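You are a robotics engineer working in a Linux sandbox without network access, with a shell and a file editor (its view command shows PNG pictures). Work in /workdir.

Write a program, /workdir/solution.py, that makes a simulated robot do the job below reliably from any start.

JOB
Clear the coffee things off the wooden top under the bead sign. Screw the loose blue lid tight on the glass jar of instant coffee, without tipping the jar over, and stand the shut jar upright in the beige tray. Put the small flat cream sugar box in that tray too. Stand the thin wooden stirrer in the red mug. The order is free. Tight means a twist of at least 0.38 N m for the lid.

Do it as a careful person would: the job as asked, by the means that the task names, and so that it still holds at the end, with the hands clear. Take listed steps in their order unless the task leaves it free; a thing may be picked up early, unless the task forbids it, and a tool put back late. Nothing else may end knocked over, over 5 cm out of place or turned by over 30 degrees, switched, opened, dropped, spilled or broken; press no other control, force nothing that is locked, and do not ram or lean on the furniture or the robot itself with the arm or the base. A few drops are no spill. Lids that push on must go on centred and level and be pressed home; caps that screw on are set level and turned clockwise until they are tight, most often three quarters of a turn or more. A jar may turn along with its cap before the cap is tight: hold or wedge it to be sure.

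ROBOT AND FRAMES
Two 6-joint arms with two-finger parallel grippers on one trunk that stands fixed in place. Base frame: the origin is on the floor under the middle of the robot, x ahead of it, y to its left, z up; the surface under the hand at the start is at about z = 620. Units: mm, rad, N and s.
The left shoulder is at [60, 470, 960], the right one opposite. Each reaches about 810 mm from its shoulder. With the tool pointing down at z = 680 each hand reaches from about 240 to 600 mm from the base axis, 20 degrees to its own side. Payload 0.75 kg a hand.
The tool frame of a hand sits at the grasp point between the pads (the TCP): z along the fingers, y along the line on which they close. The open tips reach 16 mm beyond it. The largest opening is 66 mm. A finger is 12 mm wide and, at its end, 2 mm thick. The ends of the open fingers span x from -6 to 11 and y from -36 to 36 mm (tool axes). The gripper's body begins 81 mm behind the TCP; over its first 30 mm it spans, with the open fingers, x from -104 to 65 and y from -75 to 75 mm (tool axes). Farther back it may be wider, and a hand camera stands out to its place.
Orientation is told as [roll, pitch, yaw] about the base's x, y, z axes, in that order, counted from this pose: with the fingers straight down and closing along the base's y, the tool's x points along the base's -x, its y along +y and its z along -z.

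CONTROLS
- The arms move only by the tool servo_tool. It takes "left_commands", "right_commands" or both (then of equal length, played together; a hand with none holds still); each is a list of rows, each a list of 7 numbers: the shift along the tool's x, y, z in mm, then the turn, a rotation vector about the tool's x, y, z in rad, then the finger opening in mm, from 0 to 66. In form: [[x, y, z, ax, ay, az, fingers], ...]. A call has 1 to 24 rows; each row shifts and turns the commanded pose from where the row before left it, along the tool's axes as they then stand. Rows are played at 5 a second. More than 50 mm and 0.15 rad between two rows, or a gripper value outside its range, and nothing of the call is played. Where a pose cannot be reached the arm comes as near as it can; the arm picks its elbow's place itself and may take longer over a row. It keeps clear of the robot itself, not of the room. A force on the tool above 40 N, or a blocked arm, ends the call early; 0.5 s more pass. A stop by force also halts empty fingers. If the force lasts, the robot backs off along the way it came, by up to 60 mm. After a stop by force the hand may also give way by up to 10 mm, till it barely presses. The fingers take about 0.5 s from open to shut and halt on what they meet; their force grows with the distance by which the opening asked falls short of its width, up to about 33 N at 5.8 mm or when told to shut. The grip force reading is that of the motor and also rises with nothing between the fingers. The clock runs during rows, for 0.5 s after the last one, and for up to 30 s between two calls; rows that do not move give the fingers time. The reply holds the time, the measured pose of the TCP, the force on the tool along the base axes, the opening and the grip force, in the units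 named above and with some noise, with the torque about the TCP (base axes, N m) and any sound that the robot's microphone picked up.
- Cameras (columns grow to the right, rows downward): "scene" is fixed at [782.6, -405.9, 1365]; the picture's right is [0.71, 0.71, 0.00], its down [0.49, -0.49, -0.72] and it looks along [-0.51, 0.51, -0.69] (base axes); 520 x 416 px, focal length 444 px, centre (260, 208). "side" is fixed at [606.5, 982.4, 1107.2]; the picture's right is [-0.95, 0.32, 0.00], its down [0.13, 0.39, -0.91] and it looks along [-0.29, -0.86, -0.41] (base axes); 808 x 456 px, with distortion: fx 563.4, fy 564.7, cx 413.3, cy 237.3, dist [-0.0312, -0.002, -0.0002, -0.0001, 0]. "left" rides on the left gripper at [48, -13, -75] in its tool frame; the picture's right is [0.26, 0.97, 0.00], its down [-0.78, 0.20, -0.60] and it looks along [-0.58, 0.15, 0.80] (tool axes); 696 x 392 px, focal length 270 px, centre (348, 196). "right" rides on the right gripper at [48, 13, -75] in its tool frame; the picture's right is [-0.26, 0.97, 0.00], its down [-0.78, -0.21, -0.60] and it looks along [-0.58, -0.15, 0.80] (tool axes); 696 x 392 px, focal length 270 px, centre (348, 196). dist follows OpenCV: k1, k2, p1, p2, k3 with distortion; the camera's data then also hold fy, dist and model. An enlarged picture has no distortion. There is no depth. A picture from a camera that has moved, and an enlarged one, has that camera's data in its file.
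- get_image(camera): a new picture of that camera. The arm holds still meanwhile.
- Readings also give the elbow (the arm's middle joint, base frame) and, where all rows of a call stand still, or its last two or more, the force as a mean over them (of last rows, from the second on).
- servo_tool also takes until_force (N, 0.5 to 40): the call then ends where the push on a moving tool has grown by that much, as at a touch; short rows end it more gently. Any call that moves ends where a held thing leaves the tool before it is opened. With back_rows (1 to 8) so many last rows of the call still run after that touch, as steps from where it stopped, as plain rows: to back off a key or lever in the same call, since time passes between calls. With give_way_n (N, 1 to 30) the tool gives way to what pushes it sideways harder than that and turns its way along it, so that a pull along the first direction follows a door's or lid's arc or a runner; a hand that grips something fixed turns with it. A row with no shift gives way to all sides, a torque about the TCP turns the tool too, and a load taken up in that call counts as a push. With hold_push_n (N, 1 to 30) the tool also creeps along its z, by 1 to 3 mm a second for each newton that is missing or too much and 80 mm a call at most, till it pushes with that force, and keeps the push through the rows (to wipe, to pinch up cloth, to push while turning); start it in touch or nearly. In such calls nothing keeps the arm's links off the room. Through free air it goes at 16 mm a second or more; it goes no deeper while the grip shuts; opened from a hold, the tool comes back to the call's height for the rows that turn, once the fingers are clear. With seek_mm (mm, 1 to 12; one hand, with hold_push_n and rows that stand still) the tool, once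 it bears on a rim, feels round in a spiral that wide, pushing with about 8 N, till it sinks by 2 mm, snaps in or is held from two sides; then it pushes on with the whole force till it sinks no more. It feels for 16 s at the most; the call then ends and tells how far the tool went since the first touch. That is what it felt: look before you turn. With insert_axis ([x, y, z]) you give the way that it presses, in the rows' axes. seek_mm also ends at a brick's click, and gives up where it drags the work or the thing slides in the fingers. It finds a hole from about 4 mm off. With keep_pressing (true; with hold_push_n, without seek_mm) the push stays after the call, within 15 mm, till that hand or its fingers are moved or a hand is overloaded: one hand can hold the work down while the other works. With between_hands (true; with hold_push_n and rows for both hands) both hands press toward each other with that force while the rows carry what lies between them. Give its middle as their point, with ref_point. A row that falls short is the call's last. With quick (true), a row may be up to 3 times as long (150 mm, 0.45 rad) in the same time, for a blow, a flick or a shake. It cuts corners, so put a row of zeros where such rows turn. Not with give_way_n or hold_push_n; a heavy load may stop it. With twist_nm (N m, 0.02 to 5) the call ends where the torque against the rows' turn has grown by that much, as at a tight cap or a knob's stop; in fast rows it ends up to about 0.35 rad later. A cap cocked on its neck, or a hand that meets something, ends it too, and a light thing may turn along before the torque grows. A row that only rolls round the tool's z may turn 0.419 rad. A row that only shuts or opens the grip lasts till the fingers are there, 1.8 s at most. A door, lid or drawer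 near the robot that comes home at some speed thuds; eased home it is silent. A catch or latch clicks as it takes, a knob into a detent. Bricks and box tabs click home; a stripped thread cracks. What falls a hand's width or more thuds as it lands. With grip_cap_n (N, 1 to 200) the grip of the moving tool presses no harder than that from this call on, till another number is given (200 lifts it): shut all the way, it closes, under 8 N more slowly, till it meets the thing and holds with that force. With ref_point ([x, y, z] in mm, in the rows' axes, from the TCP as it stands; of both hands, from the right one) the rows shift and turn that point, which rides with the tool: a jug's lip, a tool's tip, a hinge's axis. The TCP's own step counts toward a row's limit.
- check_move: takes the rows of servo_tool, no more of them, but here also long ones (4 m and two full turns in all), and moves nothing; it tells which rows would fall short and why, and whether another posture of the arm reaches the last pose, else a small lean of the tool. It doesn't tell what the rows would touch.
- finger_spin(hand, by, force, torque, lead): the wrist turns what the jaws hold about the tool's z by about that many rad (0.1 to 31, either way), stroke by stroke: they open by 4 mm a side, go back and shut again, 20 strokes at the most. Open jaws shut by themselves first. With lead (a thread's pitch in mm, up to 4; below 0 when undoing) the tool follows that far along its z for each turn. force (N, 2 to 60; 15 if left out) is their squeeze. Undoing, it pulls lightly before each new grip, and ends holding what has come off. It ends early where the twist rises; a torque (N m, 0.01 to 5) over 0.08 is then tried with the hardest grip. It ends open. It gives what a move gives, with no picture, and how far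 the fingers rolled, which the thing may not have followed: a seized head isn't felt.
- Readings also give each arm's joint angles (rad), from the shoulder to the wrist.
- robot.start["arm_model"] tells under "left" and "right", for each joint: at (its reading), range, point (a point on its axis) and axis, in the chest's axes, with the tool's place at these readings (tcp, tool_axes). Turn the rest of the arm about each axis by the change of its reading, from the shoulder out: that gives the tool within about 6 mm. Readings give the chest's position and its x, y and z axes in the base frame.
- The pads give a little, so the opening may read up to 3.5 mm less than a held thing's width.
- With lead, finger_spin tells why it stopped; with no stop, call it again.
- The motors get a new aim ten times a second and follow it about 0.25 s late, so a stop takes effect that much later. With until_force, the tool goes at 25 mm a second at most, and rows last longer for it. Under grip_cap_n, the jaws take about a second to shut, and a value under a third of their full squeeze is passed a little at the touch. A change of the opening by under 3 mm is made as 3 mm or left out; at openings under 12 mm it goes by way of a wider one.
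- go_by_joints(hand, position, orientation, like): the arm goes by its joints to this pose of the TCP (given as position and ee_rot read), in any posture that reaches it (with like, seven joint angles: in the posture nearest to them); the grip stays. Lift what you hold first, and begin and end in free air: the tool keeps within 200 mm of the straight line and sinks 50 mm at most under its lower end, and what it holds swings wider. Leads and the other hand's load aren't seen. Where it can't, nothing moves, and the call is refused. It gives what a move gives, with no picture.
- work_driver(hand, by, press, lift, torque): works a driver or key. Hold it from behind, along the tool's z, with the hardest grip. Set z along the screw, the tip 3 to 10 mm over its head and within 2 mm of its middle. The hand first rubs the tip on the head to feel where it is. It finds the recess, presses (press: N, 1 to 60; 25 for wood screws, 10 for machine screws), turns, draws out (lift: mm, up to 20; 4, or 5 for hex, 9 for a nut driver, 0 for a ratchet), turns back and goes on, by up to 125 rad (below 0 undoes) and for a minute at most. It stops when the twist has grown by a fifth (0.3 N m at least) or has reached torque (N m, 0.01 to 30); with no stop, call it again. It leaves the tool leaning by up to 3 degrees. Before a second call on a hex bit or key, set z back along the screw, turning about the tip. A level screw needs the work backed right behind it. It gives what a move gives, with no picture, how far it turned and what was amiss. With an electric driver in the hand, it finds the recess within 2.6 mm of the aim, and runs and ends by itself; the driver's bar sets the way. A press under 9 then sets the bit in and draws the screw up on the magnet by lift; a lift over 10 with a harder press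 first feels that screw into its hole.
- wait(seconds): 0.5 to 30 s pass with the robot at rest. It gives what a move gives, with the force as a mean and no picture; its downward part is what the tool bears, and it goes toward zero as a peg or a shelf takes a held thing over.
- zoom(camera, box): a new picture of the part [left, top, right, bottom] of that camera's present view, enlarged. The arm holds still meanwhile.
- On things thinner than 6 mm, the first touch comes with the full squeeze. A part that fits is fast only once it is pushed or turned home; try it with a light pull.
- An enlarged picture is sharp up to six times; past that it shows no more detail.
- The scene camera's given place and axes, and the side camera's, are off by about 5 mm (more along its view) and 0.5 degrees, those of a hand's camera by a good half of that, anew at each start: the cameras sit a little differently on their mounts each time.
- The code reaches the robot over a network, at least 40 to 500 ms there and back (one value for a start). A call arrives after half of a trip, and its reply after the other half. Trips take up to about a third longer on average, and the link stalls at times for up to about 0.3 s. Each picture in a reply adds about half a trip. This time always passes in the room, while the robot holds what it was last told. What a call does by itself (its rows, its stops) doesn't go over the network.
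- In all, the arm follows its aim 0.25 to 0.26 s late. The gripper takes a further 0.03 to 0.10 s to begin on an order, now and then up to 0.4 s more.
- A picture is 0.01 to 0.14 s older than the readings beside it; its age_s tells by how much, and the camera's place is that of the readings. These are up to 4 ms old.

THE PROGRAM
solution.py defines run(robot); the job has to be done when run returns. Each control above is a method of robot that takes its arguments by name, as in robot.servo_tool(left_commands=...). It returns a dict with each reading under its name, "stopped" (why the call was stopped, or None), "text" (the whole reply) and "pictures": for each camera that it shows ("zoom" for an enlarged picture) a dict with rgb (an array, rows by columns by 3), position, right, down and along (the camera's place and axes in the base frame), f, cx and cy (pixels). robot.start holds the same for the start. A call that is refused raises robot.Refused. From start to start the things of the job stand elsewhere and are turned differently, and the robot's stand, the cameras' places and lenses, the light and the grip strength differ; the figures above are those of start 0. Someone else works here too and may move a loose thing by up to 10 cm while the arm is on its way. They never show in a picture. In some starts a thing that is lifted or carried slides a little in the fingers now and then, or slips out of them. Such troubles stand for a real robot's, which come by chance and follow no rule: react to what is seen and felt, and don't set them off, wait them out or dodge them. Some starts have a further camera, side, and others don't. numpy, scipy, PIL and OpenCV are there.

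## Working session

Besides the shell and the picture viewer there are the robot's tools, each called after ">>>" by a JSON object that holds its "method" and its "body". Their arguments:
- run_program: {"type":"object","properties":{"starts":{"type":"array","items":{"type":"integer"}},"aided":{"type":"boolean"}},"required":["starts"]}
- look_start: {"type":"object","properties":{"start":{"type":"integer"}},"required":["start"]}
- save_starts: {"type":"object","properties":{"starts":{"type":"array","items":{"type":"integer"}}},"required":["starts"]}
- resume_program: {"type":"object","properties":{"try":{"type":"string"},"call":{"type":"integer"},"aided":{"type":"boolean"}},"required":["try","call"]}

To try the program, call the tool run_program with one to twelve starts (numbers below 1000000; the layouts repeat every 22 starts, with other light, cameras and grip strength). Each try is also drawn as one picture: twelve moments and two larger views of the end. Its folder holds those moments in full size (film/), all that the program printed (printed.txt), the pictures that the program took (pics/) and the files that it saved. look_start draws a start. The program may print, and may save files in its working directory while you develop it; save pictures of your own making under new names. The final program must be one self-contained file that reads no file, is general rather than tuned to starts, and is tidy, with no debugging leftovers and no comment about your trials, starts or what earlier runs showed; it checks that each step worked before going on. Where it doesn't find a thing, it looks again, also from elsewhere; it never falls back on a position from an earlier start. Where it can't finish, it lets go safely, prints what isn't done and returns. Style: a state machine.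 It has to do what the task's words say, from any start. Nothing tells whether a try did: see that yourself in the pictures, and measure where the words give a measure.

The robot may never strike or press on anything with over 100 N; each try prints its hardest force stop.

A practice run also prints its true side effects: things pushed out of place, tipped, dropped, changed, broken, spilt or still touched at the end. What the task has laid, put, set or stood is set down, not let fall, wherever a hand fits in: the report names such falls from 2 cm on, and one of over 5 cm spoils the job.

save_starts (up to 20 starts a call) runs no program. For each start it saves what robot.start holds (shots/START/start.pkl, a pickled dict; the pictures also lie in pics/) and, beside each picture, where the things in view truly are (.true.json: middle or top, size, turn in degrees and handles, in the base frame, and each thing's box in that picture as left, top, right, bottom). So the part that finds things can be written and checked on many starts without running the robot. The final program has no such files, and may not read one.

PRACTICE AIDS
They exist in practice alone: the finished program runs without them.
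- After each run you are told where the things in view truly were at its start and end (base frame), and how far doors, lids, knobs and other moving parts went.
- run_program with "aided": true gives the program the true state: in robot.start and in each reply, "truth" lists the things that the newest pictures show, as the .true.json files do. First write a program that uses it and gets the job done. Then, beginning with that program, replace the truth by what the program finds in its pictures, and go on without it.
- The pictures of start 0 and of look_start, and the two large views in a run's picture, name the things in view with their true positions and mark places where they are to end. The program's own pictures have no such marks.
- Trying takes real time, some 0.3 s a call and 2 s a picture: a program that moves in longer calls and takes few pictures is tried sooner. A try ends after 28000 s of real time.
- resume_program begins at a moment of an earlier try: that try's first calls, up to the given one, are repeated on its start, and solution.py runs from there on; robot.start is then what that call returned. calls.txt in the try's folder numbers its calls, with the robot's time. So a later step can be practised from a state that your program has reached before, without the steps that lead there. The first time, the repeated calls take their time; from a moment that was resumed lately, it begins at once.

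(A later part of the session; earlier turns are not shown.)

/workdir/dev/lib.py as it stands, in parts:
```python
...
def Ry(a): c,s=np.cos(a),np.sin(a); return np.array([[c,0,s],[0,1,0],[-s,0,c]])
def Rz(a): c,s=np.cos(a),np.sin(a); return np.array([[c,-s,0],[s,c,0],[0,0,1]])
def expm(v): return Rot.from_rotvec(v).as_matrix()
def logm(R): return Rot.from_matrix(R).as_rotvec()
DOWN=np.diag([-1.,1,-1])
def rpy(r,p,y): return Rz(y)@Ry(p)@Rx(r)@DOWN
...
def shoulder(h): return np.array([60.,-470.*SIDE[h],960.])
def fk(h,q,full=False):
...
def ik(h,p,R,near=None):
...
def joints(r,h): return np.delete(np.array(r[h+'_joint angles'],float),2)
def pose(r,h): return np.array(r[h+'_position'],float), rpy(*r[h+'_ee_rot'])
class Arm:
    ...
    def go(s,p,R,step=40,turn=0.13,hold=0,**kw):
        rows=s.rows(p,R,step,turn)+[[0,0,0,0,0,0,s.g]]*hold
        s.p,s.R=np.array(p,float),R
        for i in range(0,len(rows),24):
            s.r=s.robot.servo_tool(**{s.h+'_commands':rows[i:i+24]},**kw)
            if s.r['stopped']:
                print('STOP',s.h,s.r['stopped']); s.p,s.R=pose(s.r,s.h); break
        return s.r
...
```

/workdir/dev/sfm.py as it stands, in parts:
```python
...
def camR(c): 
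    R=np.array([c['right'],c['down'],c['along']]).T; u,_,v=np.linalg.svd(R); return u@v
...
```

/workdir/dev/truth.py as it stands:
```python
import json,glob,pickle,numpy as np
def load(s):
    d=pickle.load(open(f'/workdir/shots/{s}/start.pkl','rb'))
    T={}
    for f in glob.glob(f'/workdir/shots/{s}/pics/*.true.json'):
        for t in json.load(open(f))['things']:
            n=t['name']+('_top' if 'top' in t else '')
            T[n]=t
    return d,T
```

```bash
cd /workdir; cat > dev/fit.py <<'E'
from sfm import *
def mount(L,h):
    Rm=Rot.from_matrix([pose(l['r2'],h)[1].T@camR(l['pic']) for l in L]).mean().as_matrix()
    t=np.mean([pose(l['r2'],h)[1].T@(l['pic']['position']-pose(l['r2'],h)[0]) for l in L],0)
    return t,Rm
def grav(h,q):
    p,R,P,A=fk(h,q,True); e,w=P[2],P[3]
    ms=[(0.8,(P[1]+.7*(e-P[1])),1),(0.75,(e+w)/2,2),(0.75,w+R@[-10,0,85],5)]
    tau=np.zeros(6)
    for m,c,k in ms:
        for j in range(k+1): tau[j]+=A[j]@np.cross(c-P[j],[0,0,-9.81*m])/1000
    return tau
if __name__=='__main__':
  for run in sys.argv[1:]:
    D=pickle.load(open(f'{run}/log.pkl','rb')); S=pickle.load(open(f'{run}/sfm.pkl','rb'))
    for h in ['right','left']:
        L=[l for l in D['log'] if l['h']==h]; s=S[h]; t,Rm=mount(L,h); print(run,h,t,logm(Rm))
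        cnt=np.bincount(s['ci'][s['e']<1]); good=np.where(cnt>40)[0]
        Q=[]
        for l in L:
            R=camR(l['pic'])@Rm.T; Q.append(ik(h,l['pic']['position']-R@t,R))
        Q=np.array(Q); print(' q vs read',np.std(Q-[joints(l['r2'],h) for l in L],0)*1000,np.mean(Q-[joints(l['r2'],h) for l in L],0)*1000)
        Qc=np.array([ik(h,*l['cmd']) for l in L]); dirn=np.sign(np.diff(np.r_[[joints(D['start'],h)],Qc],axis=0))
        tau=np.array([grav(h,q) for q in Q])
        def res(x,mode):
            G=expm(x[:3]); out=[]
            for i in good:
                dq=x[13:19].copy()
                if mode>0: dq+=x[19:25]*tau[i]
                if mode>1: dq+=x[25:31]*np.tanh(tau[i]/0.03)
                if mode>2: dq+=x[31:37]*dirn[i]
                p,R=fk(h,Q[i]+dq); c=p+R@(t+x[7:10]); Rc=R@expm(x[10:13])@Rm
                out.append(np.r_[(1+x[6])*G@(s['C'][i]-[400,0,900])+[400,0,900]+x[3:6]-c,logm(G@s['R'][i]@Rc.T)*300])
            return np.array(out)
        for mode in range(4):
            f=lambda x: np.r_[res(x,mode).ravel(),x[7:10]/3*.5,x[10:13]/.006*.5,x[13:]/.05*.5]
            x=least_squares(f,np.zeros(37),loss='soft_l1').x; r=res(x,mode)
            print(' mode',mode,'rms mm',r[:,:3].std(0),'deg',np.degrees(r[:,3:].std(0)/300),'\n    off',x[13:19],'comp',x[19:25],'\n    play',x[25:31],'dir',x[31:37],'mount',x[7:10])
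E
cd dev; python3 fit.py ../runs/005_start0 ../runs/005_start1
```

```text
../runs/005_start0 right [ 47.82   12.153 -74.081] [-0.448 -0.583  1.758]
 q vs read [1.002 1.337 2.348 0.79  1.146 1.312] [-0.471 -1.219  1.905 -0.418 -1.343  0.323]
 mode 0 rms mm [0.627 0.501 0.445] deg [0.034 0.044 0.038] 
    off [-0.005 -0.001 -0.     0.036 -0.005 -0.023] comp [0. 0. 0. 0. 0. 0.] 
    play [0. 0. 0. 0. 0. 0.] dir [0. 0. 0. 0. 0. 0.] mount [-2.418 -2.075  0.481]
 mode 1 rms mm [0.634 0.502 0.432] deg [0.03  0.041 0.03 ] 
    off [-0.005 -0.003  0.003  0.036 -0.005 -0.023] comp [-0.     0.    -0.001 -0.    -0.001 -0.019] 
    play [0. 0. 0. 0. 0. 0.] dir [0. 0. 0. 0. 0. 0.] mount [-2.391 -2.117  0.439]
 mode 2 rms mm [0.638 0.501 0.435] deg [0.03  0.04  0.028] 
    off [-0.005 -0.001  0.001  0.036 -0.005 -0.023] comp [ 0.  0. -0. -0. -0. -0.] 
    play [-0.    -0.001  0.001 -0.    -0.    -0.001] dir [0. 0. 0. 0. 0. 0.] mount [-2.396 -2.113  0.493]
 mode 3 rms mm [0.597 0.517 0.424] deg [0.029 0.041 0.03 ] 
    off [-0.005 -0.001  0.001  0.036 -0.005 -0.023] comp [ 0.     0.    -0.    -0.001  0.     0.001] 
    play [ 0.    -0.001  0.001 -0.    -0.    -0.002] dir [-0.  0. -0. -0. -0. -0.] mount [-2.365 -2.12   0.528]
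../runs/005_start0 left [ 48.426 -12.863 -74.387] [-0.545 -0.419  1.264]
 q vs read [0.592 1.368 1.87  0.754 1.914 1.125] [ 0.17  -1.719  2.689 -0.257 -1.806  0.893]
 mode 0 rms mm [0.39  0.422 0.276] deg [0.05  0.062 0.026] 
    off [ 0.002  0.003  0.001  0.022  0.013 -0.052] comp [0. 0. 0. 0. 0. 0.] 
    play [0. 0. 0. 0. 0. 0.] dir [0. 0. 0. 0. 0. 0.] mount [-1.389  0.648  1.163]
 mode 1 rms mm [0.393 0.416 0.267] deg [0.051 0.056 0.028] 
    off [ 0.002  0.002  0.002  0.022  0.013 -0.052] comp [ 0.     0.    -0.     0.001  0.004  0.01 ] 
    play [0. 0. 0. 0. 0. 0.] dir [0. 0. 0. 0. 0. 0.] mount [-1.385  0.653  1.271]
 mode 2 rms mm [0.397 0.412 0.266] deg [0.052 0.055 0.027] 
    off [ 0.002  0.001  0.001  0.022  0.013 -0.052] comp [ 0.     0.    -0.     0.002  0.003  0.005] 
    play [ 0.     0.001  0.001 -0.     0.     0.   ] dir [0. 0. 0. 0. 0. 0.] mount [-1.384  0.648  1.27 ]
 mode 3 rms mm [0.392 0.404 0.26 ] deg [0.054 0.052 0.028] 
    off [ 0.002  0.001  0.001  0.022  0.013 -0.052] comp [ 0.     0.    -0.     0.001  0.003  0.005] 
    play [-0.     0.001  0.001 -0.     0.     0.   ] dir [-0.  0. -0. -0. -0. -0.] mount [-1.391  0.674  1.246]
../runs/005_start1 right [ 48.33   11.73  -74.078] [-0.446 -0.583  1.758]
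 q vs read [0.848 2.134 3.762 1.376 1.349 1.337] [-0.615 -1.579  2.748 -0.678 -1.465  0.597]
 mode 0 rms mm [0.227 0.234 0.241] deg [0.023 0.033 0.024] 
    off [-0.    -0.002  0.001  0.025 -0.009  0.028] comp [0. 0. 0. 0. 0. 0.] 
    play [0. 0. 0. 0. 0. 0.] dir [0. 0. 0. 0. 0. 0.] mount [-1.378 -3.631  4.118]
 mode 1 rms mm [0.225 0.232 0.234] deg [0.025 0.031 0.021] 
    off [-0.    -0.002  0.002  0.025 -0.009  0.028] comp [-0.     0.     0.     0.002  0.001 -0.008] 
    play [0. 0. 0. 0. 0. 0.] dir [0. 0. 0. 0. 0. 0.] mount [-1.391 -3.631  4.241]
 mode 2 rms mm [0.224 0.23  0.232] deg [0.025 0.031 0.022] 
    off [-0.    -0.001  0.001  0.025 -0.009  0.028] comp [-0.     0.     0.     0.001  0.002  0.001] 
    play [-0.    -0.001  0.001  0.    -0.    -0.   ] dir [0. 0. 0. 0. 0. 0.] mount [-1.389 -3.625  4.255]
 mode 3 rms mm [0.219 0.225 0.213] deg [0.026 0.03  0.023] 
    off [-0.    -0.001  0.     0.025 -0.009  0.028] comp [-0.     0.     0.     0.     0.001  0.001] 
    play [-0.    -0.001  0.     0.    -0.    -0.   ] dir [-0.  0.  0. -0. -0.  0.] mount [-1.359 -3.622  4.227]
../runs/005_start1 left [ 48.426 -12.788 -74.262] [-0.543 -0.42   1.263]
 q vs read [0.655 0.901 1.335 1.262 0.85  1.502] [-0.01  -2.173  3.09   0.281 -1.548  0.91 ]
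 mode 0 rms mm [0.328 0.244 0.482] deg [0.049 0.064 0.03 ] 
    off [-0.    -0.002  0.004  0.051  0.047  0.044] comp [0. 0. 0. 0. 0. 0.] 
    play [0. 0. 0. 0. 0. 0.] dir [0. 0. 0. 0. 0. 0.] mount [-1.188  1.221 -0.282]
 mode 1 rms mm [0.338 0.231 0.475] deg [0.051 0.062 0.03 ] 
    off [-0.    -0.001  0.003  0.051  0.047  0.044] comp [ 0.    -0.     0.    -0.     0.001  0.004] 
    play [0. 0. 0. 0. 0. 0.] dir [0. 0. 0. 0. 0. 0.] mount [-1.192  1.22  -0.249]
 mode 2 rms mm [0.337 0.23  0.474] deg [0.051 0.063 0.031] 
    off [-0.    -0.     0.001  0.051  0.047  0.044] comp [-0.    -0.     0.     0.001  0.001 -0.004] 
    play [-0.    -0.     0.001 -0.    -0.     0.   ] dir [0. 0. 0. 0. 0. 0.] mount [-1.193  1.22  -0.253]
 mode 3 rms mm [0.342 0.234 0.468] deg [0.048 0.062 0.03 ] 
    off [-0.    -0.     0.002  0.051  0.047  0.044] comp [ 0.    -0.    -0.    -0.001  0.003 -0.004] 
    play [ 0.    -0.     0.002 -0.    -0.     0.   ] dir [ 0.  0.  0. -0.  0. -0.] mount [-1.179  1.233 -0.246]
```

```bash
cd /workdir
cd dev; python3 - <<'E'
from fit import *
import lib, truth
# nominal geometry from arm_model
for s in range(3):
    d,T=truth.load(s)
    for h in ['left','right']:
        m=d['arm_model'][h]; P=np.array(m['point']); q=np.delete(m['at'],2); p,R,Pn,A=fk(h,q,True)
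        print(np.linalg.norm(P[3]-P[1]).round(2),np.linalg.norm(P[5]-P[3]).round(2),np.linalg.norm(m['tcp']-P[5]).round(2),(p-[0,0,960]-m['tcp']).round(2),(Pn[2]-[0,0,960]-P[3]).round(2),(Pn[3]-[0,0,960]-P[5]).round(2), logm(R@np.array(m['tool_axes'])).round(4))
for run in ['005_start0','005_start1']:
    D=pickle.load(open(f'../runs/{run}/log.pkl','rb'))
    for h in ['right','left']:
        L=[l for l in D['log'] if l['h']==h]
        E=[]
        for l in L:
            for k in ['r','r2']:
                p,R=fk(h,joints(l[k],h)); pm,Rm=pose(l[k],h); E.append(np.r_[R.T@(p-pm),logm(R.T@Rm)*1000])
        print(run,h,np.mean(E,0),np.std(E,0))
        print('   cam',np.std([pose(l['r2'],h)[1].T@(l['pic']['position']-pose(l['r2'],h)[0]) for l in L],0),np.std([pose(l['r'],h)[1].T@(l['pic']['position']-pose(l['r'],h)[0]) for l in L],0), np.mean([pose(l['r'],h)[1].T@(l['pic']['position']-pose(l['r'],h)[0]) for l in L],0), np.std([pose(l['r2'],h)[0]-pose(l['r'],h)[0] for l in L],0),np.mean([pose(l['r2'],h)[0]-pose(l['r'],h)[0] for l in L],0))
        print('   chest',np.std([l['r']['chest position'] for l in L],0))
E
```

```text
305.84 299.97 199.71 [ 0.35 -0.12  0.08] [ 0.43 -0.1   0.08] [ 0.46 -0.08  0.07] [ 0.     0.001 -0.001]
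305.88 299.97 199.72 [ 0.01  0.29 -0.16] [ 0.18  0.27 -0.26] [ 0.12  0.34 -0.19] [0.    0.001 0.001]
305.85 300.02 199.82 [ 0.3  -0.35  0.05] [ 0.36 -0.26 -0.06] [ 0.3  -0.29 -0.07] [-0.     0.001 -0.001]
305.85 300.05 199.71 [ 0.18  0.27 -0.18] [ 0.23  0.39 -0.22] [ 0.19  0.36 -0.19] [-0.     0.001  0.001]
305.89 299.98 199.81 [ 0.37 -0.06 -0.06] [ 0.43 -0.11 -0.17] [ 0.46 -0.08 -0.18] [ 0.     0.001 -0.001]
305.86 300.09 199.82 [ 0.19  0.34 -0.11] [ 0.33  0.32 -0.22] [ 0.27  0.25 -0.23] [0.    0.001 0.001]
005_start0 right [-0.243 -0.009  0.152 -0.184 -0.749  0.409] [0.352 0.384 0.341 0.882 1.067 1.223]
   cam [0.465 0.375 0.316] [0.4   0.341 0.297] [ 47.83   12.17  -74.159] [0.193 0.195 0.118] [-0.054  0.012  0.081]
   chest [0. 0. 0.]
005_start0 left [-0.219 -0.012  0.114  0.051 -0.583 -0.607] [0.317 0.303 0.347 0.855 1.233 1.133]
   cam [0.215 0.2   0.201] [0.2   0.154 0.167] [ 48.344 -12.868 -74.488] [0.152 0.155 0.158] [ 0.062 -0.077  0.104]
   chest [0. 0. 0.]
005_start1 right [-0.218 -0.075  0.081 -0.065 -0.914  0.523] [0.28  0.326 0.318 1.255 1.053 1.014]
   cam [0.764 0.321 0.307] [0.733 0.288 0.278] [ 48.344  11.76  -74.137] [0.149 0.174 0.089] [-0.035  0.004  0.077]
   chest [0. 0. 0.]
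005_start1 left [-0.23  -0.014  0.183 -0.079 -0.7   -0.978] [0.267 0.338 0.319 1.184 1.021 0.864]
   cam [0.174 0.29  0.219] [0.172 0.195 0.173] [ 48.38  -12.857 -74.373] [0.178 0.226 0.273] [ 0.012 -0.112  0.127]
   chest [0. 0. 0.]
```

```bash
cd /workdir/dev; cat > fit2.py <<'E'
from fit import *
for run in sys.argv[1:]:
    D=pickle.load(open(f'{run}/log.pkl','rb')); S=pickle.load(open(f'{run}/sfm.pkl','rb'))
    for h in ['right','left']:
        L=[l for l in D['log'] if l['h']==h]; s=S[h]; t,Rm=mount(L,h); t=np.array([48,13*SIDE[h],-75.])
        cnt=np.bincount(s['ci'][s['e']<1]); good=np.where(cnt>80)[0]
        for src in ['cam','tool','joint','tool+camR']:
            Q=[]
            for l in L:
                R=camR(l['pic'])@Rm.T
                pt=(pose(l['r'],h)[0]+pose(l['r2'],h)[0])/2
                Q.append({'cam':ik(h,l['pic']['position']-R@t,R),'tool':(ik(h,*pose(l['r'],h))+ik(h,*pose(l['r2'],h)))/2,'joint':(joints(l['r'],h)+joints(l['r2'],h))/2,'tool+camR':ik(h,pt,R)}[src])
            def res(x):
                G=expm(x[:3]); out=[]
                for i in good:
                    p,R=fk(h,Q[i]+x[13:19]); c=p+R@(t+x[7:10]); Rc=R@expm(x[10:13])@Rm
                    out.append(np.r_[(1+x[6])*G@(s['C'][i]-[400,0,900])+[400,0,900]+x[3:6]-c,logm(G@s['R'][i]@Rc.T)*300])
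                return np.array(out)
            f=lambda x: np.r_[res(x).ravel(),x[7:10]/3*.3,x[10:13]/.006*.3,x[13:]/.05*.3]
            x=least_squares(f,np.zeros(19),loss='soft_l1').x; r=res(x)
            print(h,src.ljust(10),'mm',r[:,:3].std(0),'deg',np.degrees(r[:,3:].std(0)/300),'off',x[13:19],'mount',x[7:10],np.degrees(x[10:13]))
E
python3 fit2.py ../runs/005_start0 ../runs/005_start1
```

```text
right cam        mm [0.623 0.512 0.279] deg [0.036 0.039 0.032] off [-0.012  0.001 -0.     0.036 -0.006 -0.023] mount [-1.769 -1.418  0.521] [-0.211  0.243 -0.009]
right tool       mm [0.603 0.473 0.337] deg [0.032 0.048 0.032] off [-0.01   0.001 -0.001  0.036 -0.006 -0.023] mount [-1.489 -1.745  1.182] [-0.262  0.233 -0.004]
right joint      mm [0.742 0.447 0.249] deg [0.043 0.058 0.043] off [-0.009  0.001  0.001  0.036 -0.007 -0.022] mount [-1.714 -1.703  1.563] [-0.228  0.256 -0.004]
right tool+camR  mm [0.602 0.489 0.341] deg [0.035 0.039 0.031] off [-0.01   0.001 -0.001  0.036 -0.005 -0.023] mount [-1.48  -1.728  1.202] [-0.211  0.234 -0.005]
left cam        mm [0.388 0.422 0.277] deg [0.05  0.062 0.026] off [ 0.005  0.003  0.001  0.022  0.013 -0.052] mount [-1.398  0.67   1.169] [ 0.189 -0.214  0.038]
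left tool       mm [0.346 0.419 0.292] deg [0.064 0.065 0.047] off [ 0.011  0.004  0.001  0.022  0.012 -0.052] mount [-1.133  0.853  1.793] [ 0.231 -0.159  0.035]
left joint      mm [0.316 0.463 0.293] deg [0.066 0.081 0.06 ] off [ 0.004  0.002  0.002  0.021  0.013 -0.052] mount [-1.007  0.766  1.708] [ 0.232 -0.182  0.036]
left tool+camR  mm [0.356 0.395 0.28 ] deg [0.051 0.06  0.027] off [ 0.007  0.003  0.001  0.022  0.013 -0.052] mount [-1.052  0.797  1.782] [ 0.187 -0.215  0.035]
right cam        mm [0.226 0.235 0.243] deg [0.023 0.033 0.024] off [-0.001 -0.002  0.001  0.025 -0.009  0.028] mount [-1.331 -3.618  4.162] [ 0.075 -0.074  0.057]
right tool       mm [0.22  0.194 0.236] deg [0.024 0.039 0.03 ] off [ 0.    -0.003  0.001  0.025 -0.009  0.029] mount [-1.146 -3.831  4.576] [ 0.007 -0.118  0.06 ]
right joint      mm [0.213 0.24  0.291] deg [0.034 0.049 0.037] off [ 0.001 -0.005  0.002  0.025 -0.009  0.03 ] mount [-1.092 -3.846  4.741] [ 0.001 -0.163  0.061]
right tool+camR  mm [0.225 0.208 0.265] deg [0.023 0.032 0.024] off [ 0.    -0.002  0.001  0.025 -0.009  0.028] mount [-1.17  -3.755  4.592] [ 0.078 -0.072  0.058]
left cam        mm [0.328 0.246 0.483] deg [0.049 0.063 0.031] off [-0.001 -0.002  0.004  0.051  0.047  0.044] mount [-1.172  1.194 -0.291] [ 0.062 -0.016 -0.045]
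left tool       mm [0.377 0.264 0.466] deg [0.055 0.067 0.042] off [-0.001 -0.001  0.003  0.051  0.047  0.044] mount [-0.871  1.368  0.143] [ 0.001  0.031 -0.047]
left joint      mm [0.428 0.301 0.474] deg [0.053 0.078 0.045] off [ 0.    -0.002  0.005  0.052  0.047  0.045] mount [-0.892  1.405  0.246] [ 0.008 -0.024 -0.048]
left tool+camR  mm [0.376 0.28  0.516] deg [0.049 0.064 0.032] off [-0.004 -0.001  0.003  0.051  0.047  0.044] mount [-0.829  1.433  0.097] [ 0.056 -0.017 -0.048]
```

```bash
cd /workdir; cat > solution.py <<'E'
import sys; sys.path.insert(0,'/workdir/dev')
from lib import *
def run(robot):
    log=[]
    A={h:Arm(robot,h) for h in ['left','right']}
    for h,p in [('right',[330,-380,850]),('right',[330,0,860]),('left',[330,300,860])]:
        a=A[h]
        q0=ik(h,np.array(p,float),rpy(0,0,0)); q0[5]=0
        a.go(*fk(h,q0),hold=3)
        sc=np.array([.4,1,1,1,1,1])*0.005
        for k in list(range(0,8))+list(range(8,-8,-1))+list(range(-8,9,1))+[8,8,8,8]:
            q=q0+k*sc; r=a.go(*fk(h,q),hold=1)
            log.append(dict(h=h,p=p,q=q,q0=q0,r=r))
        if p[1]==0: a.go([330,-380,900],rpy(0,0,0))
    pickle.dump(log,open('log.pkl','wb'))
E
```

```text
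(no output)
```

>>> {"method": "run_program", "body": {"starts": [1,2], "aided": true}}

```text
start 1: the program ran to its end; ended at 169 s after 139 calls; force stops 0; side effects: none; picture: runs/006_start1/film.png
truly, at the start (base frame, mm): coffee jar middle [311.0, 96.0, 701.0], turned -14.0 degrees; wooden stirrer middle [384.0, -304.0, 622.0], turned -149.0 degrees; staff mug0 top [543.0, -69.0, 626.0], turned 9.0 degrees; finished work tray top [365.0, 383.0, 622.0], turned -51.0 degrees; sugar box middle [445.0, -9.0, 626.0], turned 93.0 degrees; lid middle [310.0, -40.0, 633.0], turned -90.0 degrees; mug middle [561.0, -66.0, 668.0], turned 9.0 degrees; finished work tray middle [365.0, 383.0, 640.0], turned -51.0 degrees
truly, at the end (base frame, mm): coffee jar middle [311.0, 96.0, 701.0], turned -14.0 degrees; wooden stirrer middle [384.0, -304.0, 622.0], turned -149.0 degrees; staff mug0 top [543.0, -69.0, 626.0], turned 9.0 degrees; finished work tray top [365.0, 383.0, 622.0], turned -51.0 degrees; sugar box middle [445.0, -9.0, 626.0], turned 93.0 degrees; finished work tray middle [365.0, 383.0, 640.0], turned -51.0 degrees; capsule machine crank middle [580.0, -630.0, 901.0], turned to 0.0 degrees (shut 0.0, open 1110.0); lid middle [310.0, -40.0, 633.0], turned -90.0 degrees; top plan chest drawer middle [509.0, 80.0, 532.0], slid to 0.0 (shut 0.0, open 613.0); mug middle [561.0, -66.0, 668.0], turned 9.0 degrees
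truly, parts that move: capsule machine crank turns from 0 (shut) to 1110 (open) degrees: 0 at the start, 0 to 0 on the way, 0 at the end; top plan chest drawer slides from 0 (shut) to 613 (open) mm: 0 at the start, 0 to 0 on the way, 0 at the end

start 2: the program ran to its end; ended at 157 s after 139 calls; force stops 0; side effects: none; picture: runs/006_start2/film.png
truly, at the start (base frame, mm): coffee jar middle [358.0, 73.0, 701.0], turned 113.0 degrees; wooden stirrer middle [415.0, -317.0, 622.0], turned 93.0 degrees; staff mug0 top [574.0, -128.0, 626.0], turned -92.0 degrees; finished work tray top [454.0, 354.0, 622.0], turned -40.0 degrees; sugar box middle [516.0, 97.0, 626.0], turned 170.0 degrees; lid middle [360.0, -90.0, 633.0], turned -90.0 degrees; mug middle [573.0, -147.0, 668.0], turned -92.0 degrees; finished work tray middle [454.0, 354.0, 640.0], turned -40.0 degrees; button middle [836.0, 311.0, 853.0], turned 131.0 degrees; round bead middle [837.0, 375.0, 860.0], turned -122.0 degrees; button middle [836.0, 277.0, 853.0], turned -105.0 degrees; round bead middle [837.0, 408.0, 860.0], turned 114.0 degrees; star charm middle [835.0, 215.0, 853.0], turned 148.0 degrees; round bead middle [836.0, 311.0, 787.0], turned 63.0 degrees; round bead middle [837.0, 278.0, 787.0], turned -173.0 degrees; star charm middle [837.0, 179.0, 853.0], turned -88.0 degrees
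truly, at the end (base frame, mm): coffee jar middle [358.0, 73.0, 701.0], turned 113.0 degrees; wooden stirrer middle [415.0, -317.0, 622.0], turned 93.0 degrees; staff mug0 top [574.0, -128.0, 626.0], turned -92.0 degrees; finished work tray top [454.0, 354.0, 622.0], turned -40.0 degrees; sugar box middle [516.0, 97.0, 626.0], turned 170.0 degrees; finished work tray middle [454.0, 354.0, 640.0], turned -40.0 degrees; lid middle [360.0, -90.0, 633.0], turned -90.0 degrees; mug middle [573.0, -147.0, 668.0], turned -92.0 degrees; capsule machine crank middle [630.0, -680.0, 901.0], turned to 0.0 degrees (shut 0.0, open 1110.0)
truly, parts that move: capsule machine crank turns from 0 (shut) to 1110 (open) degrees: 0 at the start, 0 to 0 on the way, 0 at the end; top plan chest drawer slides from 0 (shut) to 613 (open) mm: 0 at the start, 0 to 0 on the way, 0 at the end
```

```bash
cd /workdir/dev; python3 -c "import matplotlib; print(matplotlib.__version__)"; cat > plot.py <<'E'
import numpy as np, cv2
def plot(series,size=(330,240),title='',xl=None,yl=None):
    im=np.full((size[1],size[0],3),255,np.uint8)
    X=np.concatenate([s[0] for s in series]); Y=np.concatenate([s[1] for s in series])
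    x0,x1=xl or (X.min(),X.max()+1e-9); y0,y1=yl or (Y.min(),Y.max()+1e-9)
    f=lambda x,y:(int(35+(x-x0)/(x1-x0)*(size[0]-45)),int(size[1]-20-(y-y0)/(y1-y0)*(size[1]-40)))
    if y0<0<y1: cv2.line(im,f(x0,0),f(x1,0),(200,200,200))
    if x0<0<x1: cv2.line(im,f(0,y0),f(0,y1),(200,200,200))
    for k,(x,y) in enumerate(series):
        c=[(200,0,0),(0,140,0),(0,0,220),(0,150,200),(160,0,160),(0,0,0)][k%6]
        P=[f(a,b) for a,b in zip(x,y)]
        for a,b in zip(P,P[1:]): cv2.line(im,a,b,c,1,cv2.LINE_AA)
        for a in P: cv2.circle(im,a,2,c,-1)
    for t,p in [(title,(60,12)),(f'{y1:.3g}',(0,24)),(f'{y0:.3g}',(0,size[1]-20)),(f'{x0:.3g}',(30,size[1]-5)),(f'{x1:.3g}',(size[0]-40,size[1]-5))]:
        cv2.putText(im,t,p,0,.4,(0,0,0),1,cv2.LINE_AA)
    return im
E
python3 - <<'E'
from lib import *; from plot import *
np.set_printoptions(precision=3,suppress=True,linewidth=200)
rows=[]
for run in ['006_start1','006_start2']:
    L=pickle.load(open(f'../runs/{run}/log.pkl','rb')); n=len(L)//3
    S=[]
    for k in range(3):
        l=L[k*n:(k+1)*n]; h=l[0]['h']
        qc=np.array([x['q']-x['q0'] for x in l]); qm=np.array([ik(h,*pose(x['r'],h))-x['q0'] for x in l])
        tau=[]
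        for x in l:
            p,R,P,A=fk(h,joints(x['r'],h),True); F=np.array(x['r'][h+'_force']); T=np.array(x['r'][h+'_ft_torque'])
            tau.append([A[j]@(T+np.cross(p-P[j],F)/1000) for j in range(6)])
        S.append((qc*1000,qm*1000,np.array(tau))); print(l[0]['q0'])
    rows.append(np.hstack([plot([(s[0][:,j],s[1][:,j]-s[0][:,j]) for s in S],title=f'j{j+1} err vs cmd') for j in range(6)]))
    rows.append(np.hstack([plot([(s[1][:,j]-s[0][:,j],s[2][:,j]) for s in S],title=f'j{j+1} tau vs err') for j in range(6)]))
cv2.imwrite('t.png',np.vstack(rows))
E
```

```text
[0.322 0.029 2.309 0.    0.803 0.   ]
[1.049 0.767 1.055 0.    1.32  0.   ]
[ 0.562  0.099  2.17  -0.     0.872  0.   ]
[0.322 0.029 2.309 0.    0.803 0.   ]
[1.049 0.767 1.055 0.    1.32  0.   ]
[ 0.562  0.099  2.17  -0.     0.872  0.   ]Traceback (most recent call last):
  File "<string>", line 1, in <module>
    import matplotlib; print(matplotlib.__version__)
    ^^^^^^^^^^^^^^^^^
ModuleNotFoundError: No module named 'matplotlib'
```

View /workdir/dev/t.png

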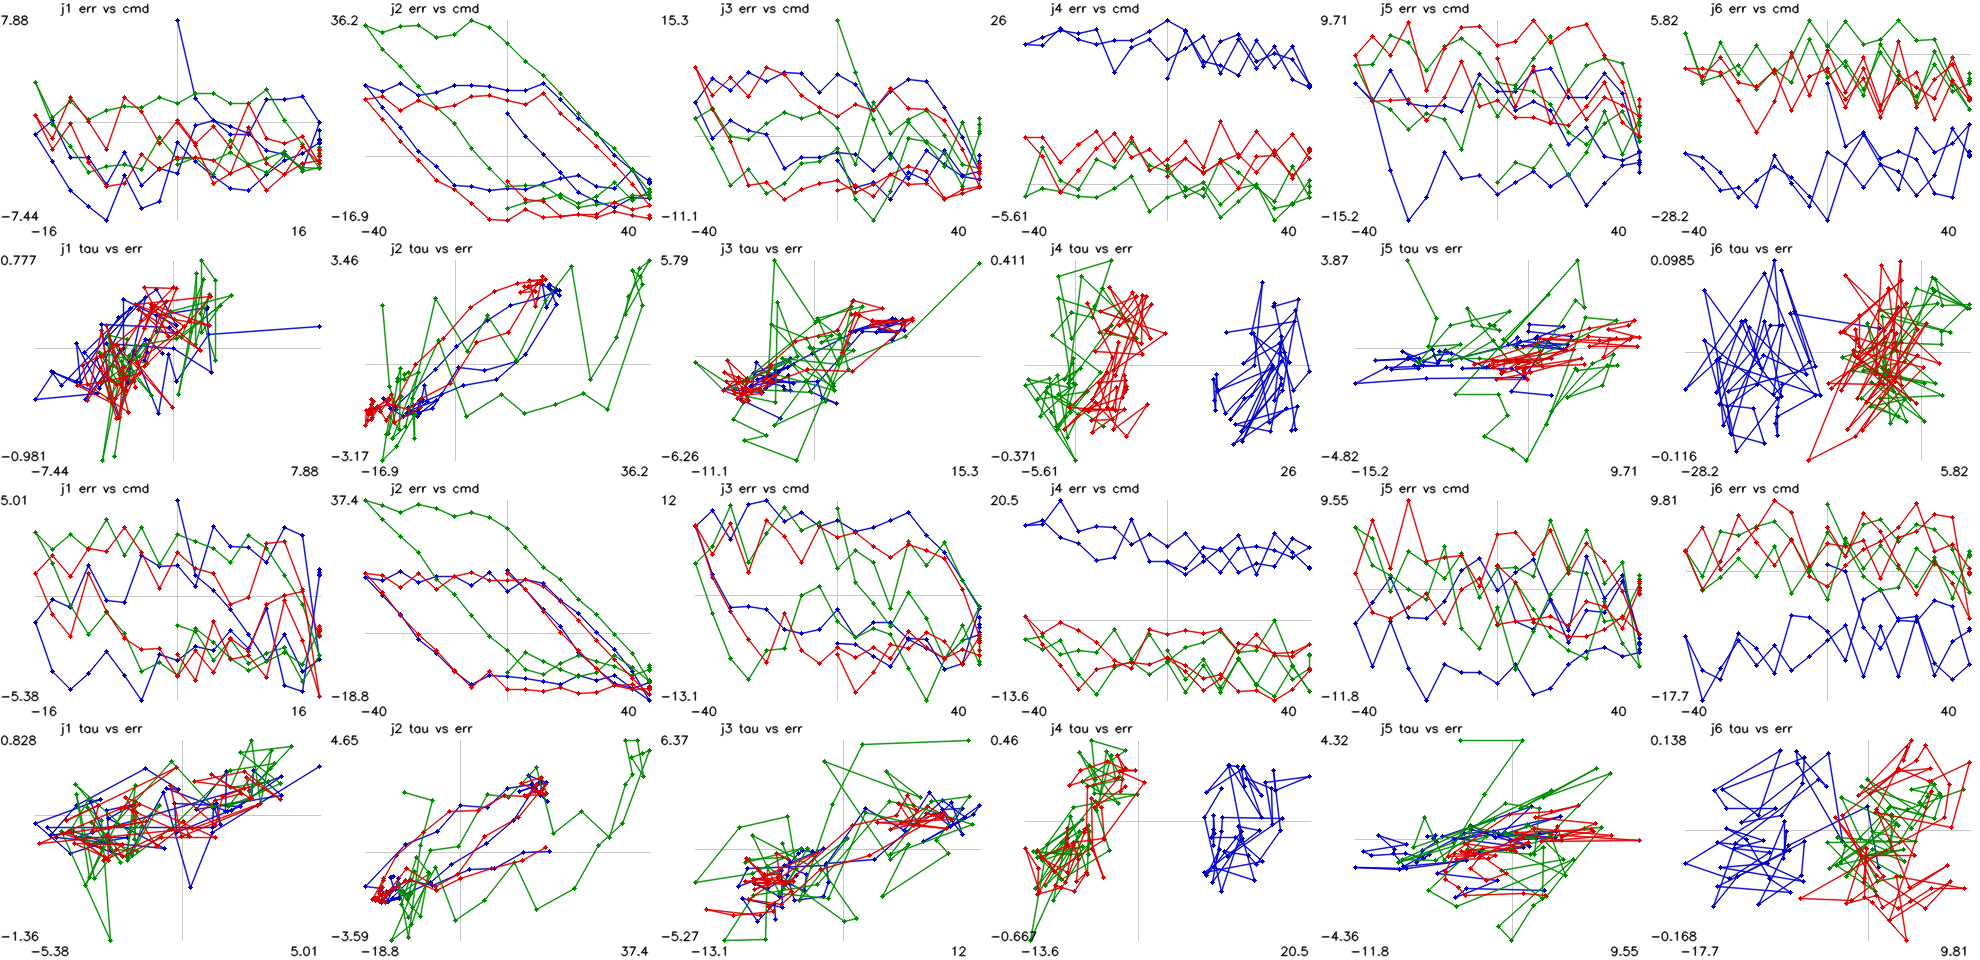

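```bash
cd /workdir/dev; python3 - <<'E'
from lib import *; from plot import *
import truth
np.set_printoptions(precision=1,suppress=True,linewidth=200)
OFF={(0,'right'):[0,0,0,.036,-.006,-.023],(0,'left'):[0,.003,.001,.022,.013,-.052],(1,'right'):[0,-.002,.001,.025,-.009,.028],(1,'left'):[0,-.002,.004,.051,.047,.044]}
def T(p,R): M=np.eye(4); M[:3,:3]=R; M[:3,3]=p; return M
for s in [0,1]:
    D=pickle.load(open(f'../runs/005_start{s}/log.pkl','rb'))
    for h in ['right','left']:
        off=np.array(OFF[s,h]); L=[l for l in D['log'] if l['h']==h]
        p0,R0=pose(D['start'],h); G=T(*fk(h,ik(h,p0,R0)+off))@np.linalg.inv(T(p0,R0))
        a=[];b=[]
        for l in L:
            qm=ik(h,*pose(l['r2'],h)); a.append(qm-ik(h,*l['cmd'])); M=G@T(*l['cmd']); b.append(qm+off-ik(h,M[:3,3],M[:3,:3]))
        print(s,h,'read frame',np.mean(a,0)*1e3,np.std(a,0)*1e3,' true frame',np.mean(b,0)*1e3,np.std(b,0)*1e3)
L=pickle.load(open('../runs/006_start1/log.pkl','rb')); n=len(L)//3
for x in L[2*n-22:2*n]:
    h=x['h']; p,R=fk(h,x['q']); pm,Rm=pose(x['r'],h); print(pm-p,logm(Rm@R.T)*1e3,(joints(x['r'],h)-x['q'])*1e3,x['r'][h+'_force'])
E
```

```text
0 right read frame [-3.6  1.7  5.3 13.1 -3.7 -8.3] [ 3.1 17.3 11.   7.5  6.8  7.1]  true frame [ -3.8 -20.8  12.6   5.6  -5.1   4.8] [ 4.6 17.7 13.8 13.6 10.2 14.2]
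0 left read frame [ 0.5  6.9  2.6 -9.4  1.7  1.6] [ 4.1 15.2  9.3  4.8  6.5  7.1]  true frame [-21.   33.3 -25.9 -20.7  17.6 -13.5] [ 9.4 18.9 13.1 15.  12.9 20.3]
1 right read frame [-2.5  2.2  1.9  9.3 -0.7 -5.6] [ 2.7 15.   6.8  6.6  4.8  6.2]  true frame [ -5.3  17.5 -39.3   9.1  13.4  -3.2] [ 9.  20.3 29.2 10.4 14.7 14.9]
1 left read frame [-0.7  2.9 -1.8 -0.   5.9 -3.7] [ 2.6 14.9  6.8  5.7  5.   5. ]  true frame [ -8.3  15.6 -21.8  -2.   18.1   6.1] [10.6 24.  49.  26.1 28.7 20.4]
[ -3.4  -3.1 -19.6] [-32.4  25.4   4.1] [ 1.6 35.7  1.3  5.   5.4 -3. ] [3.5, 6.3, -6.0]
[ -3.2  -2.7 -20.4] [-36.1  19.6  -0.1] [ 1.6 36.7 -0.7  0.   6.4  0. ] [2.7, 6.1, -3.8]
[ -0.7  -1.6 -15.3] [-23.3  12.7   4.6] [-0.4 30.7 -5.7  0.   1.4 -5. ] [13.1, 22.8, -0.6]
[  1.1  -0.6 -11.2] [-14.4   6.9   2.1] [-2.4 25.7 -8.7 -1.  -1.6 -5. ] [10.9, 17.4, -2.0]
[ 2.3 -0.9 -8.9] [-9.8  3.6 -1.4] [-4.4 20.7 -6.7 -3.  -2.6 -3. ] [10.2, 15.6, -0.7]
[ 2.6 -0.  -4.8] [-4.2 -0.2  3.1] [-3.4 13.7 -9.7 -1.  -0.6 -8. ] [7.2, 10.8, 0.3]
[ 2.3  0.3 -2.8] [-0.1 -0.7 -0.4] [-3.4  8.7 -6.7 -1.  -2.6 -2. ] [4.2, 6.7, -0.2]
[2.5 0.9 0.1] [ 7.6 -3.1  1.1] [-3.4  3.7 -6.7  1.  -5.6 -6. ] [3.7, 6.5, 1.1]
[1.7 0.1 2.8] [ 2.4 -6.  -2.7] [-2.4 -1.3 -7.7 -4.   4.4  2. ] [-6.2, -12.3, 0.2]
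[2.5 0.5 4.9] [ 9.4 -7.7  1.6] [-2.4 -6.3 -5.7 -2.  -0.6 -3. ] [-1.4, -2.9, 2.2]
[2.8 1.7 6.6] [12.6 -8.2 -1.1] [ -2.4  -6.3 -10.7  -2.    1.4  -3. ] [2.4, 2.5, 3.8]
[3.1 2.5 7.3] [16.  -8.6  3. ] [ -2.4  -6.3 -13.7   0.    3.4  -7. ] [-1.2, -3.1, 2.9]
[3.3 2.1 8. ] [ 15.1 -12.2  -1.7] [-1.4 -9.3 -8.7 -5.   0.4  1. ] [1.4, 1.1, 4.2]
[2.8 1.3 7.3] [15.8 -9.4  1.3] [ -3.4 -10.3  -2.7  -3.   -2.6  -4. ] [1.5, 2.0, 5.5]
[2.7 1.8 7. ] [17.3 -9.3  4.3] [ -3.4 -10.3  -4.7   1.   -4.6  -8. ] [0.5, 0.0, 3.6]
[3.  1.5 7. ] [ 13.8 -11.8   0.6] [-2.4 -8.3 -7.7 -4.   1.4 -2. ] [-0.9, -3.1, 3.4]
[4.  1.9 7.2] [ 15.5 -11.5   3.5] [ -4.4 -10.3  -7.7  -4.   -1.6  -7. ] [0.8, 1.3, 3.2]
[2.6 1.2 5.2] [14.2 -6.7  1.2] [-2.4 -9.3 -1.7  0.  -3.6 -5. ] [-5.0, -9.3, 2.1]
[2.  0.8 4.9] [11.4 -7.3  1.4] [-2.4 -8.3 -1.7  0.  -1.6 -5. ] [-2.6, -6.1, 1.9]
[1.9 0.7 4.7] [10.3 -5.4  2.3] [-2.4 -8.3 -1.7  0.  -1.6 -5. ] [-2.5, -4.9, 1.7]
[1.7 0.7 4.5] [10.3 -5.4  2.3] [-2.4 -8.3 -1.7  0.  -1.6 -5. ] [-3.3, -6.0, 1.7]
[1.7 0.9 4.4] [10.3 -5.4  2.3] [-2.4 -6.3 -1.7  0.  -1.6 -5. ] [-2.7, -5.7, 1.6]
```

```bash
cd /workdir
cat > dev/arm.py <<'E'
from lib import *
np.set_printoptions(precision=3,suppress=True,linewidth=200)
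def upright(h,p,roll=0.,lean=0.):
    d=np.asarray(p,float)-shoulder(h); return Rz(np.arctan2(d[1],d[0]))@Ry(-lean)@Rz(roll)@DOWN
def tf(R): return np.degrees(np.arccos(-R[2,2])).round(2)
class Hand:
    def __init__(s,robot,h,off):
        s.robot=robot; s.h=h; s.off=np.array(off,float); s.r=robot.start; s.g=66.
        s.cmd=pose(s.r,h); s.u=np.zeros(6); s.bias=np.zeros((2,6))
    def q(s): return ik(s.h,*pose(s.r,s.h),joints(s.r,s.h))+s.off
    def pose(s): return fk(s.h,s.q())
    def show(s,tag=''):
        p,R=s.pose(); h=s.h; r=s.r
        print(tag,h,'t',r['time_s'],p.round(1),'z',R[:,2].round(3),'q6 %.2f'%s.q()[5],'F',r[h+'_force'],'T',r[h+'_ft_torque'],'w',r[h+'_grip_width'],r[h+'_grip_force'],r['stopped'] or '',[l for l in r['text'].split('\n') if not l.startswith(('time','left','right','chest'))])
    def band(s,q):
        p,R,P,A=fk(s.h,q,True); reach=np.hypot(*(P[3]-P[0])[:2])
        return np.array([[-.0025,-.011,-.007,-.002,-.003,-.002],[.0025,.017+max(0,reach-300)*6e-5,.007,.002,.003,.002]])+s.bias
    def sync(s,p,R):
        q=ik(s.h,p,R)-s.off; pc,Rc=fk(s.h,q)
        s.r=s.robot.go_by_joints(hand=s.h,position=pc.tolist(),orientation=Rot.from_matrix(Rc@DOWN).as_euler('xyz').tolist())
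        s.cmd=(pc,Rc); s.u[:]=0
    def play(s,poses,hold=0,**kw):
        rows=[]
        for p,R in poses:
            rows.append([*map(float,s.cmd[1].T@(p-s.cmd[0])),*map(float,logm(s.cmd[1].T@R)),s.g]); s.cmd=(p,R)
        rows+=[[0,0,0,0,0,0,s.g]]*hold
        for i in range(0,len(rows),24):
            s.r=s.robot.servo_tool(**{s.h+'_commands':rows[i:i+24]},**kw)
            if s.r['stopped']:
                s.cmd=pose(s.r,s.h); s.u[:]=0; break
        return s.r
    def aim(s): return fk(s.h,ik(s.h,*s.cmd,joints(s.r,s.h))-s.u+s.off)
    def go(s,p,R,step=35,turn=0.11,hold=0,tol=0.0007,**kw):
        p0,R0=s.aim(); v=logm(R0.T@R); d=np.asarray(p,float)-p0
        n=max(1,int(np.ceil(max(np.linalg.norm(d)/step,np.linalg.norm(v)/turn))))
        q=s.q(); out=[]; s.dir=np.zeros(6)
        for i in range(1,n+1):
            qn=ik(s.h,p0+d*i/n,R0@expm(v*i/n),q); b=s.band(qn); e=qn-q
            s.u=np.where(e>tol,-b[0],np.where(e<-tol,-b[1],s.u)); s.dir=np.where(np.abs(e)>tol,np.sign(e),s.dir); q=np.where(np.abs(e)>tol,qn,q)
            out.append(fk(s.h,qn-s.off+s.u))
        s.target=qn
        return s.play(out,hold,**kw)
    def settle(s,p,R,tol=(1,1,1),n=6,verbose=False):
        for i in range(n):
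            s.go(p,R,hold=1)
            e=s.q()-s.target
            for k,sg in enumerate([1,-1]): s.bias[k]+=np.where(s.dir==sg,np.clip(e,-.01,.01)*.6,0)
            pm,Rm=s.pose(); er=R.T@(pm-p)
            if verbose: print('   settle',er.round(2),(e*1000).round(1))
            if (np.abs(er)<tol).all(): break
    def grip(s,g,n=1,**kw):
        s.g=float(g); return s.play([],n,**kw)
def proj(p,X):
    d=np.array(X)-p['position']
    return p['cx']+p['f']*d@p['right']/(d@p['along']), p['cy']+p['f']*d@p['down']/(d@p['along'])
def peek(robot,X,w=60,cams=('scene','side')):
    for cam in cams:
        p=robot.start['pictures'].get(cam) or robot.get_image(camera=cam)['pictures'][cam]; u,v=proj(p,X); k=w*p['f']/np.linalg.norm(X-p['position'])
        H,W=p['rgb'].shape[:2]
        r=robot.zoom(camera=cam,box=[int(max(0,u-k)),int(max(0,v-k)),int(min(W,u+k)),int(min(H,v+k))])
    return r
def things(r): return {t['name']:t for t in r.get('truth',[]) if 'centre' in t}
OFF={(0,'right'):[0,0,0,.036,-.006,-.023],(0,'left'):[0,.003,.001,.022,.013,-.052],(1,'right'):[0,-.002,.001,.025,-.009,.028],(1,'left'):[0,-.002,.004,.051,.047,.044]}
E
cat > dev/mont.py <<'E'
import sys,glob
from PIL import Image, ImageDraw
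# usage: mont.py out cols width files...
out,cols,w=sys.argv[1],int(sys.argv[2]),int(sys.argv[3]); fs=sys.argv[4:]
ims=[Image.open(f).convert('RGB') for f in fs]; ims=[i.resize((w,int(i.height*w/i.width)),Image.LANCZOS) for i in ims]
rows=[ims[i:i+cols] for i in range(0,len(ims),cols)]
M=Image.new('RGB',(w*cols,sum(max(i.height for i in r) for r in rows))); y=0; k=0
for r in rows:
    for j,i in enumerate(r):
        ImageDraw.Draw(i).text((3,3),'/'.join(fs[k].split('/')[-3::2]),fill=(255,255,0)); M.paste(i,(j*w,y)); k+=1
    y+=max(i.height for i in r)
M.save(out)
E
cat > solution.py <<'E'
import sys; sys.path.insert(0,'/workdir/dev')
from arm import *
def run(robot):
    L=Hand(robot,'left',OFF[1,'left']); Rr=Hand(robot,'right',OFF[1,'right'])
    L.sync(np.array([350,400,950.]),rpy(0,0,0)); L.show()
    lid=np.array([310,-40,0.]); R=upright('right',lid); h=Rr
    h.sync(lid+[0,-30,880],R); h.show()
    h.settle(lid+[0,0,720],R,verbose=True); h.show()
    robot.get_image(camera='right')
    h.settle(lid+[0,0,668],R,tol=(1,.3,1),verbose=True); h.show()
    robot.get_image(camera='right'); peek(robot,lid+[0,0,650])
    for z in range(664,640,-4):
        h.go(lid+[0,0,z],R); h.show(z)
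    robot.get_image(camera='right'); peek(robot,lid+[0,0,650])
    h.grip(0); h.show('shut')
    robot.get_image(camera='right')
    h.go(lid+[0,0,700],R,step=15); h.show('lift')
    robot.get_image(camera='right'); print(things(peek(robot,lid+[0,0,700]))['lid'])
E
```

```text
(no output)
```

>>> {"method": "run_program", "body": {"starts": [1], "aided": true}}

```text
start 1: the program crashed; ended at 12 s after 10 calls; force stops 0; side effects: none; picture: runs/007_start1/film.png
truly, at the start (base frame, mm): coffee jar middle [311.0, 96.0, 701.0], turned -14.0 degrees; wooden stirrer middle [384.0, -304.0, 622.0], turned -149.0 degrees; staff mug0 top [543.0, -69.0, 626.0], turned 9.0 degrees; finished work tray top [365.0, 383.0, 622.0], turned -51.0 degrees; sugar box middle [445.0, -9.0, 626.0], turned 93.0 degrees; lid middle [310.0, -40.0, 633.0], turned -90.0 degrees; mug middle [561.0, -66.0, 668.0], turned 9.0 degrees; finished work tray middle [365.0, 383.0, 640.0], turned -51.0 degrees
truly, at the end (base frame, mm): coffee jar middle [311.0, 96.0, 701.0], turned -14.0 degrees; wooden stirrer middle [384.0, -304.0, 622.0], turned -149.0 degrees; staff mug0 top [543.0, -69.0, 626.0], turned 9.0 degrees; finished work tray top [365.0, 383.0, 622.0], turned -51.0 degrees; sugar box middle [445.0, -9.0, 626.0], turned 93.0 degrees; lid middle [310.0, -40.0, 633.0], turned -90.0 degrees; mug middle [561.0, -66.0, 668.0], turned 9.0 degrees; top plan chest drawer middle [509.0, 80.0, 532.0], slid to 0.0 (shut 0.0, open 613.0); finished work tray middle [365.0, 383.0, 640.0], turned -51.0 degrees; second plan chest drawer middle [509.0, 80.0, 431.0], slid to -0.0 (shut 0.0, open 613.0); round bead middle [787.0, 424.0, 860.0], turned -122.0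 degrees; round bead middle [787.0, 458.0, 860.0], turned 114.0 degrees; button middle [787.0, 361.0, 853.0], turned 131.0 degrees; button middle [787.0, 327.0, 853.0], turned -105.0 degrees
truly, parts that move: top plan chest drawer slides from 0 (shut) to 613 (open) mm: 0 at the start, 0 to 0 on the way, 0 at the end; second plan chest drawer slides from 0 (shut) to 613 (open) mm: -0 at the start, -0 to -0 on the way, -0 at the end; third plan chest drawer slides from 0 (shut) to 613 (open) mm: 0 at the start, 0 to 0 on the way, 0 at the end
 left t 1.5 [349.3 398.2 942.5] z [-0.029  0.008 -1.   ] q6 0.25 F [13.0, -5.0, 1.8] T [0.02, 0.36, 0.11] w 65.9 0.1  []
 right t 3.2 [307.9 -69.6 878.5] z [-0.002 -0.01  -1.   ] q6 -0.02 F [1.0, 3.7, 4.5] T [-0.34, 0.29, -0.12] w 65.9 0.0  []
   settle [5.13 1.   8.23] [ 2.3 16.9 -0.5 -0.9  6.1  6.7]
   settle [3.9  0.29 8.11] [-0.3 17.2 -1.8  2.9  2.  -0.3]
   settle [ 3.61 -0.23  6.71] [-0.6 13.1  0.9  0.4  0.3  0. ]
   settle [-0.14 -0.95  1.69] [-1.1  3.2  0.5 -2.7 -5.5 -2.4]
   settle [ 0.58 -0.1   1.38] [-0.5  2.3  1.1  1.1 -2.  -0.3]
   settle [ 0.49 -0.04  0.88] [-0.8  1.9 -0.3  2.4  0.7 -3.4]
 right t 10.9 [309.8 -40.4 719.1] z [-0.003 -0.001 -1.   ] q6 -0.00 F [1.9, 4.3, -9.3] T [0.32, -0.27, 0.03] w 65.9 0.1  []
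Traceback (most recent call last):
  File "solution.py", line 10, in run
    h.settle(lid+[0,0,668],R,tol=(1,.3,1),verbose=True); h.show()
    ~~~~~~~~^^^^^^^^^^^^^^^^^^^^^^^^^^^^^^^^^^^^^^^^^^^
  File "/workdir/dev/arm.py", line 45, in settle
    s.go(p,R,hold=1)
    ~~~~^^^^^^^^^^^^
  File "/workdir/dev/arm.py", line 42, in go
    return s.play(out,hold,**kw)
           ~~~~~~^^^^^^^^^^^^^^^
  File "/workdir/dev/arm.py", line 28, in play
    s.r=s.robot.servo_tool(**{s.h+'_commands':rows[i:i+24]},**kw)
        ~~~~~~~~~~~~~~~~~~^^^^^^^^^^^^^^^^^^^^^^^^^^^^^^^^^^^^^^^
Refused: row 1 steps farther than a row can; nothing moved
```

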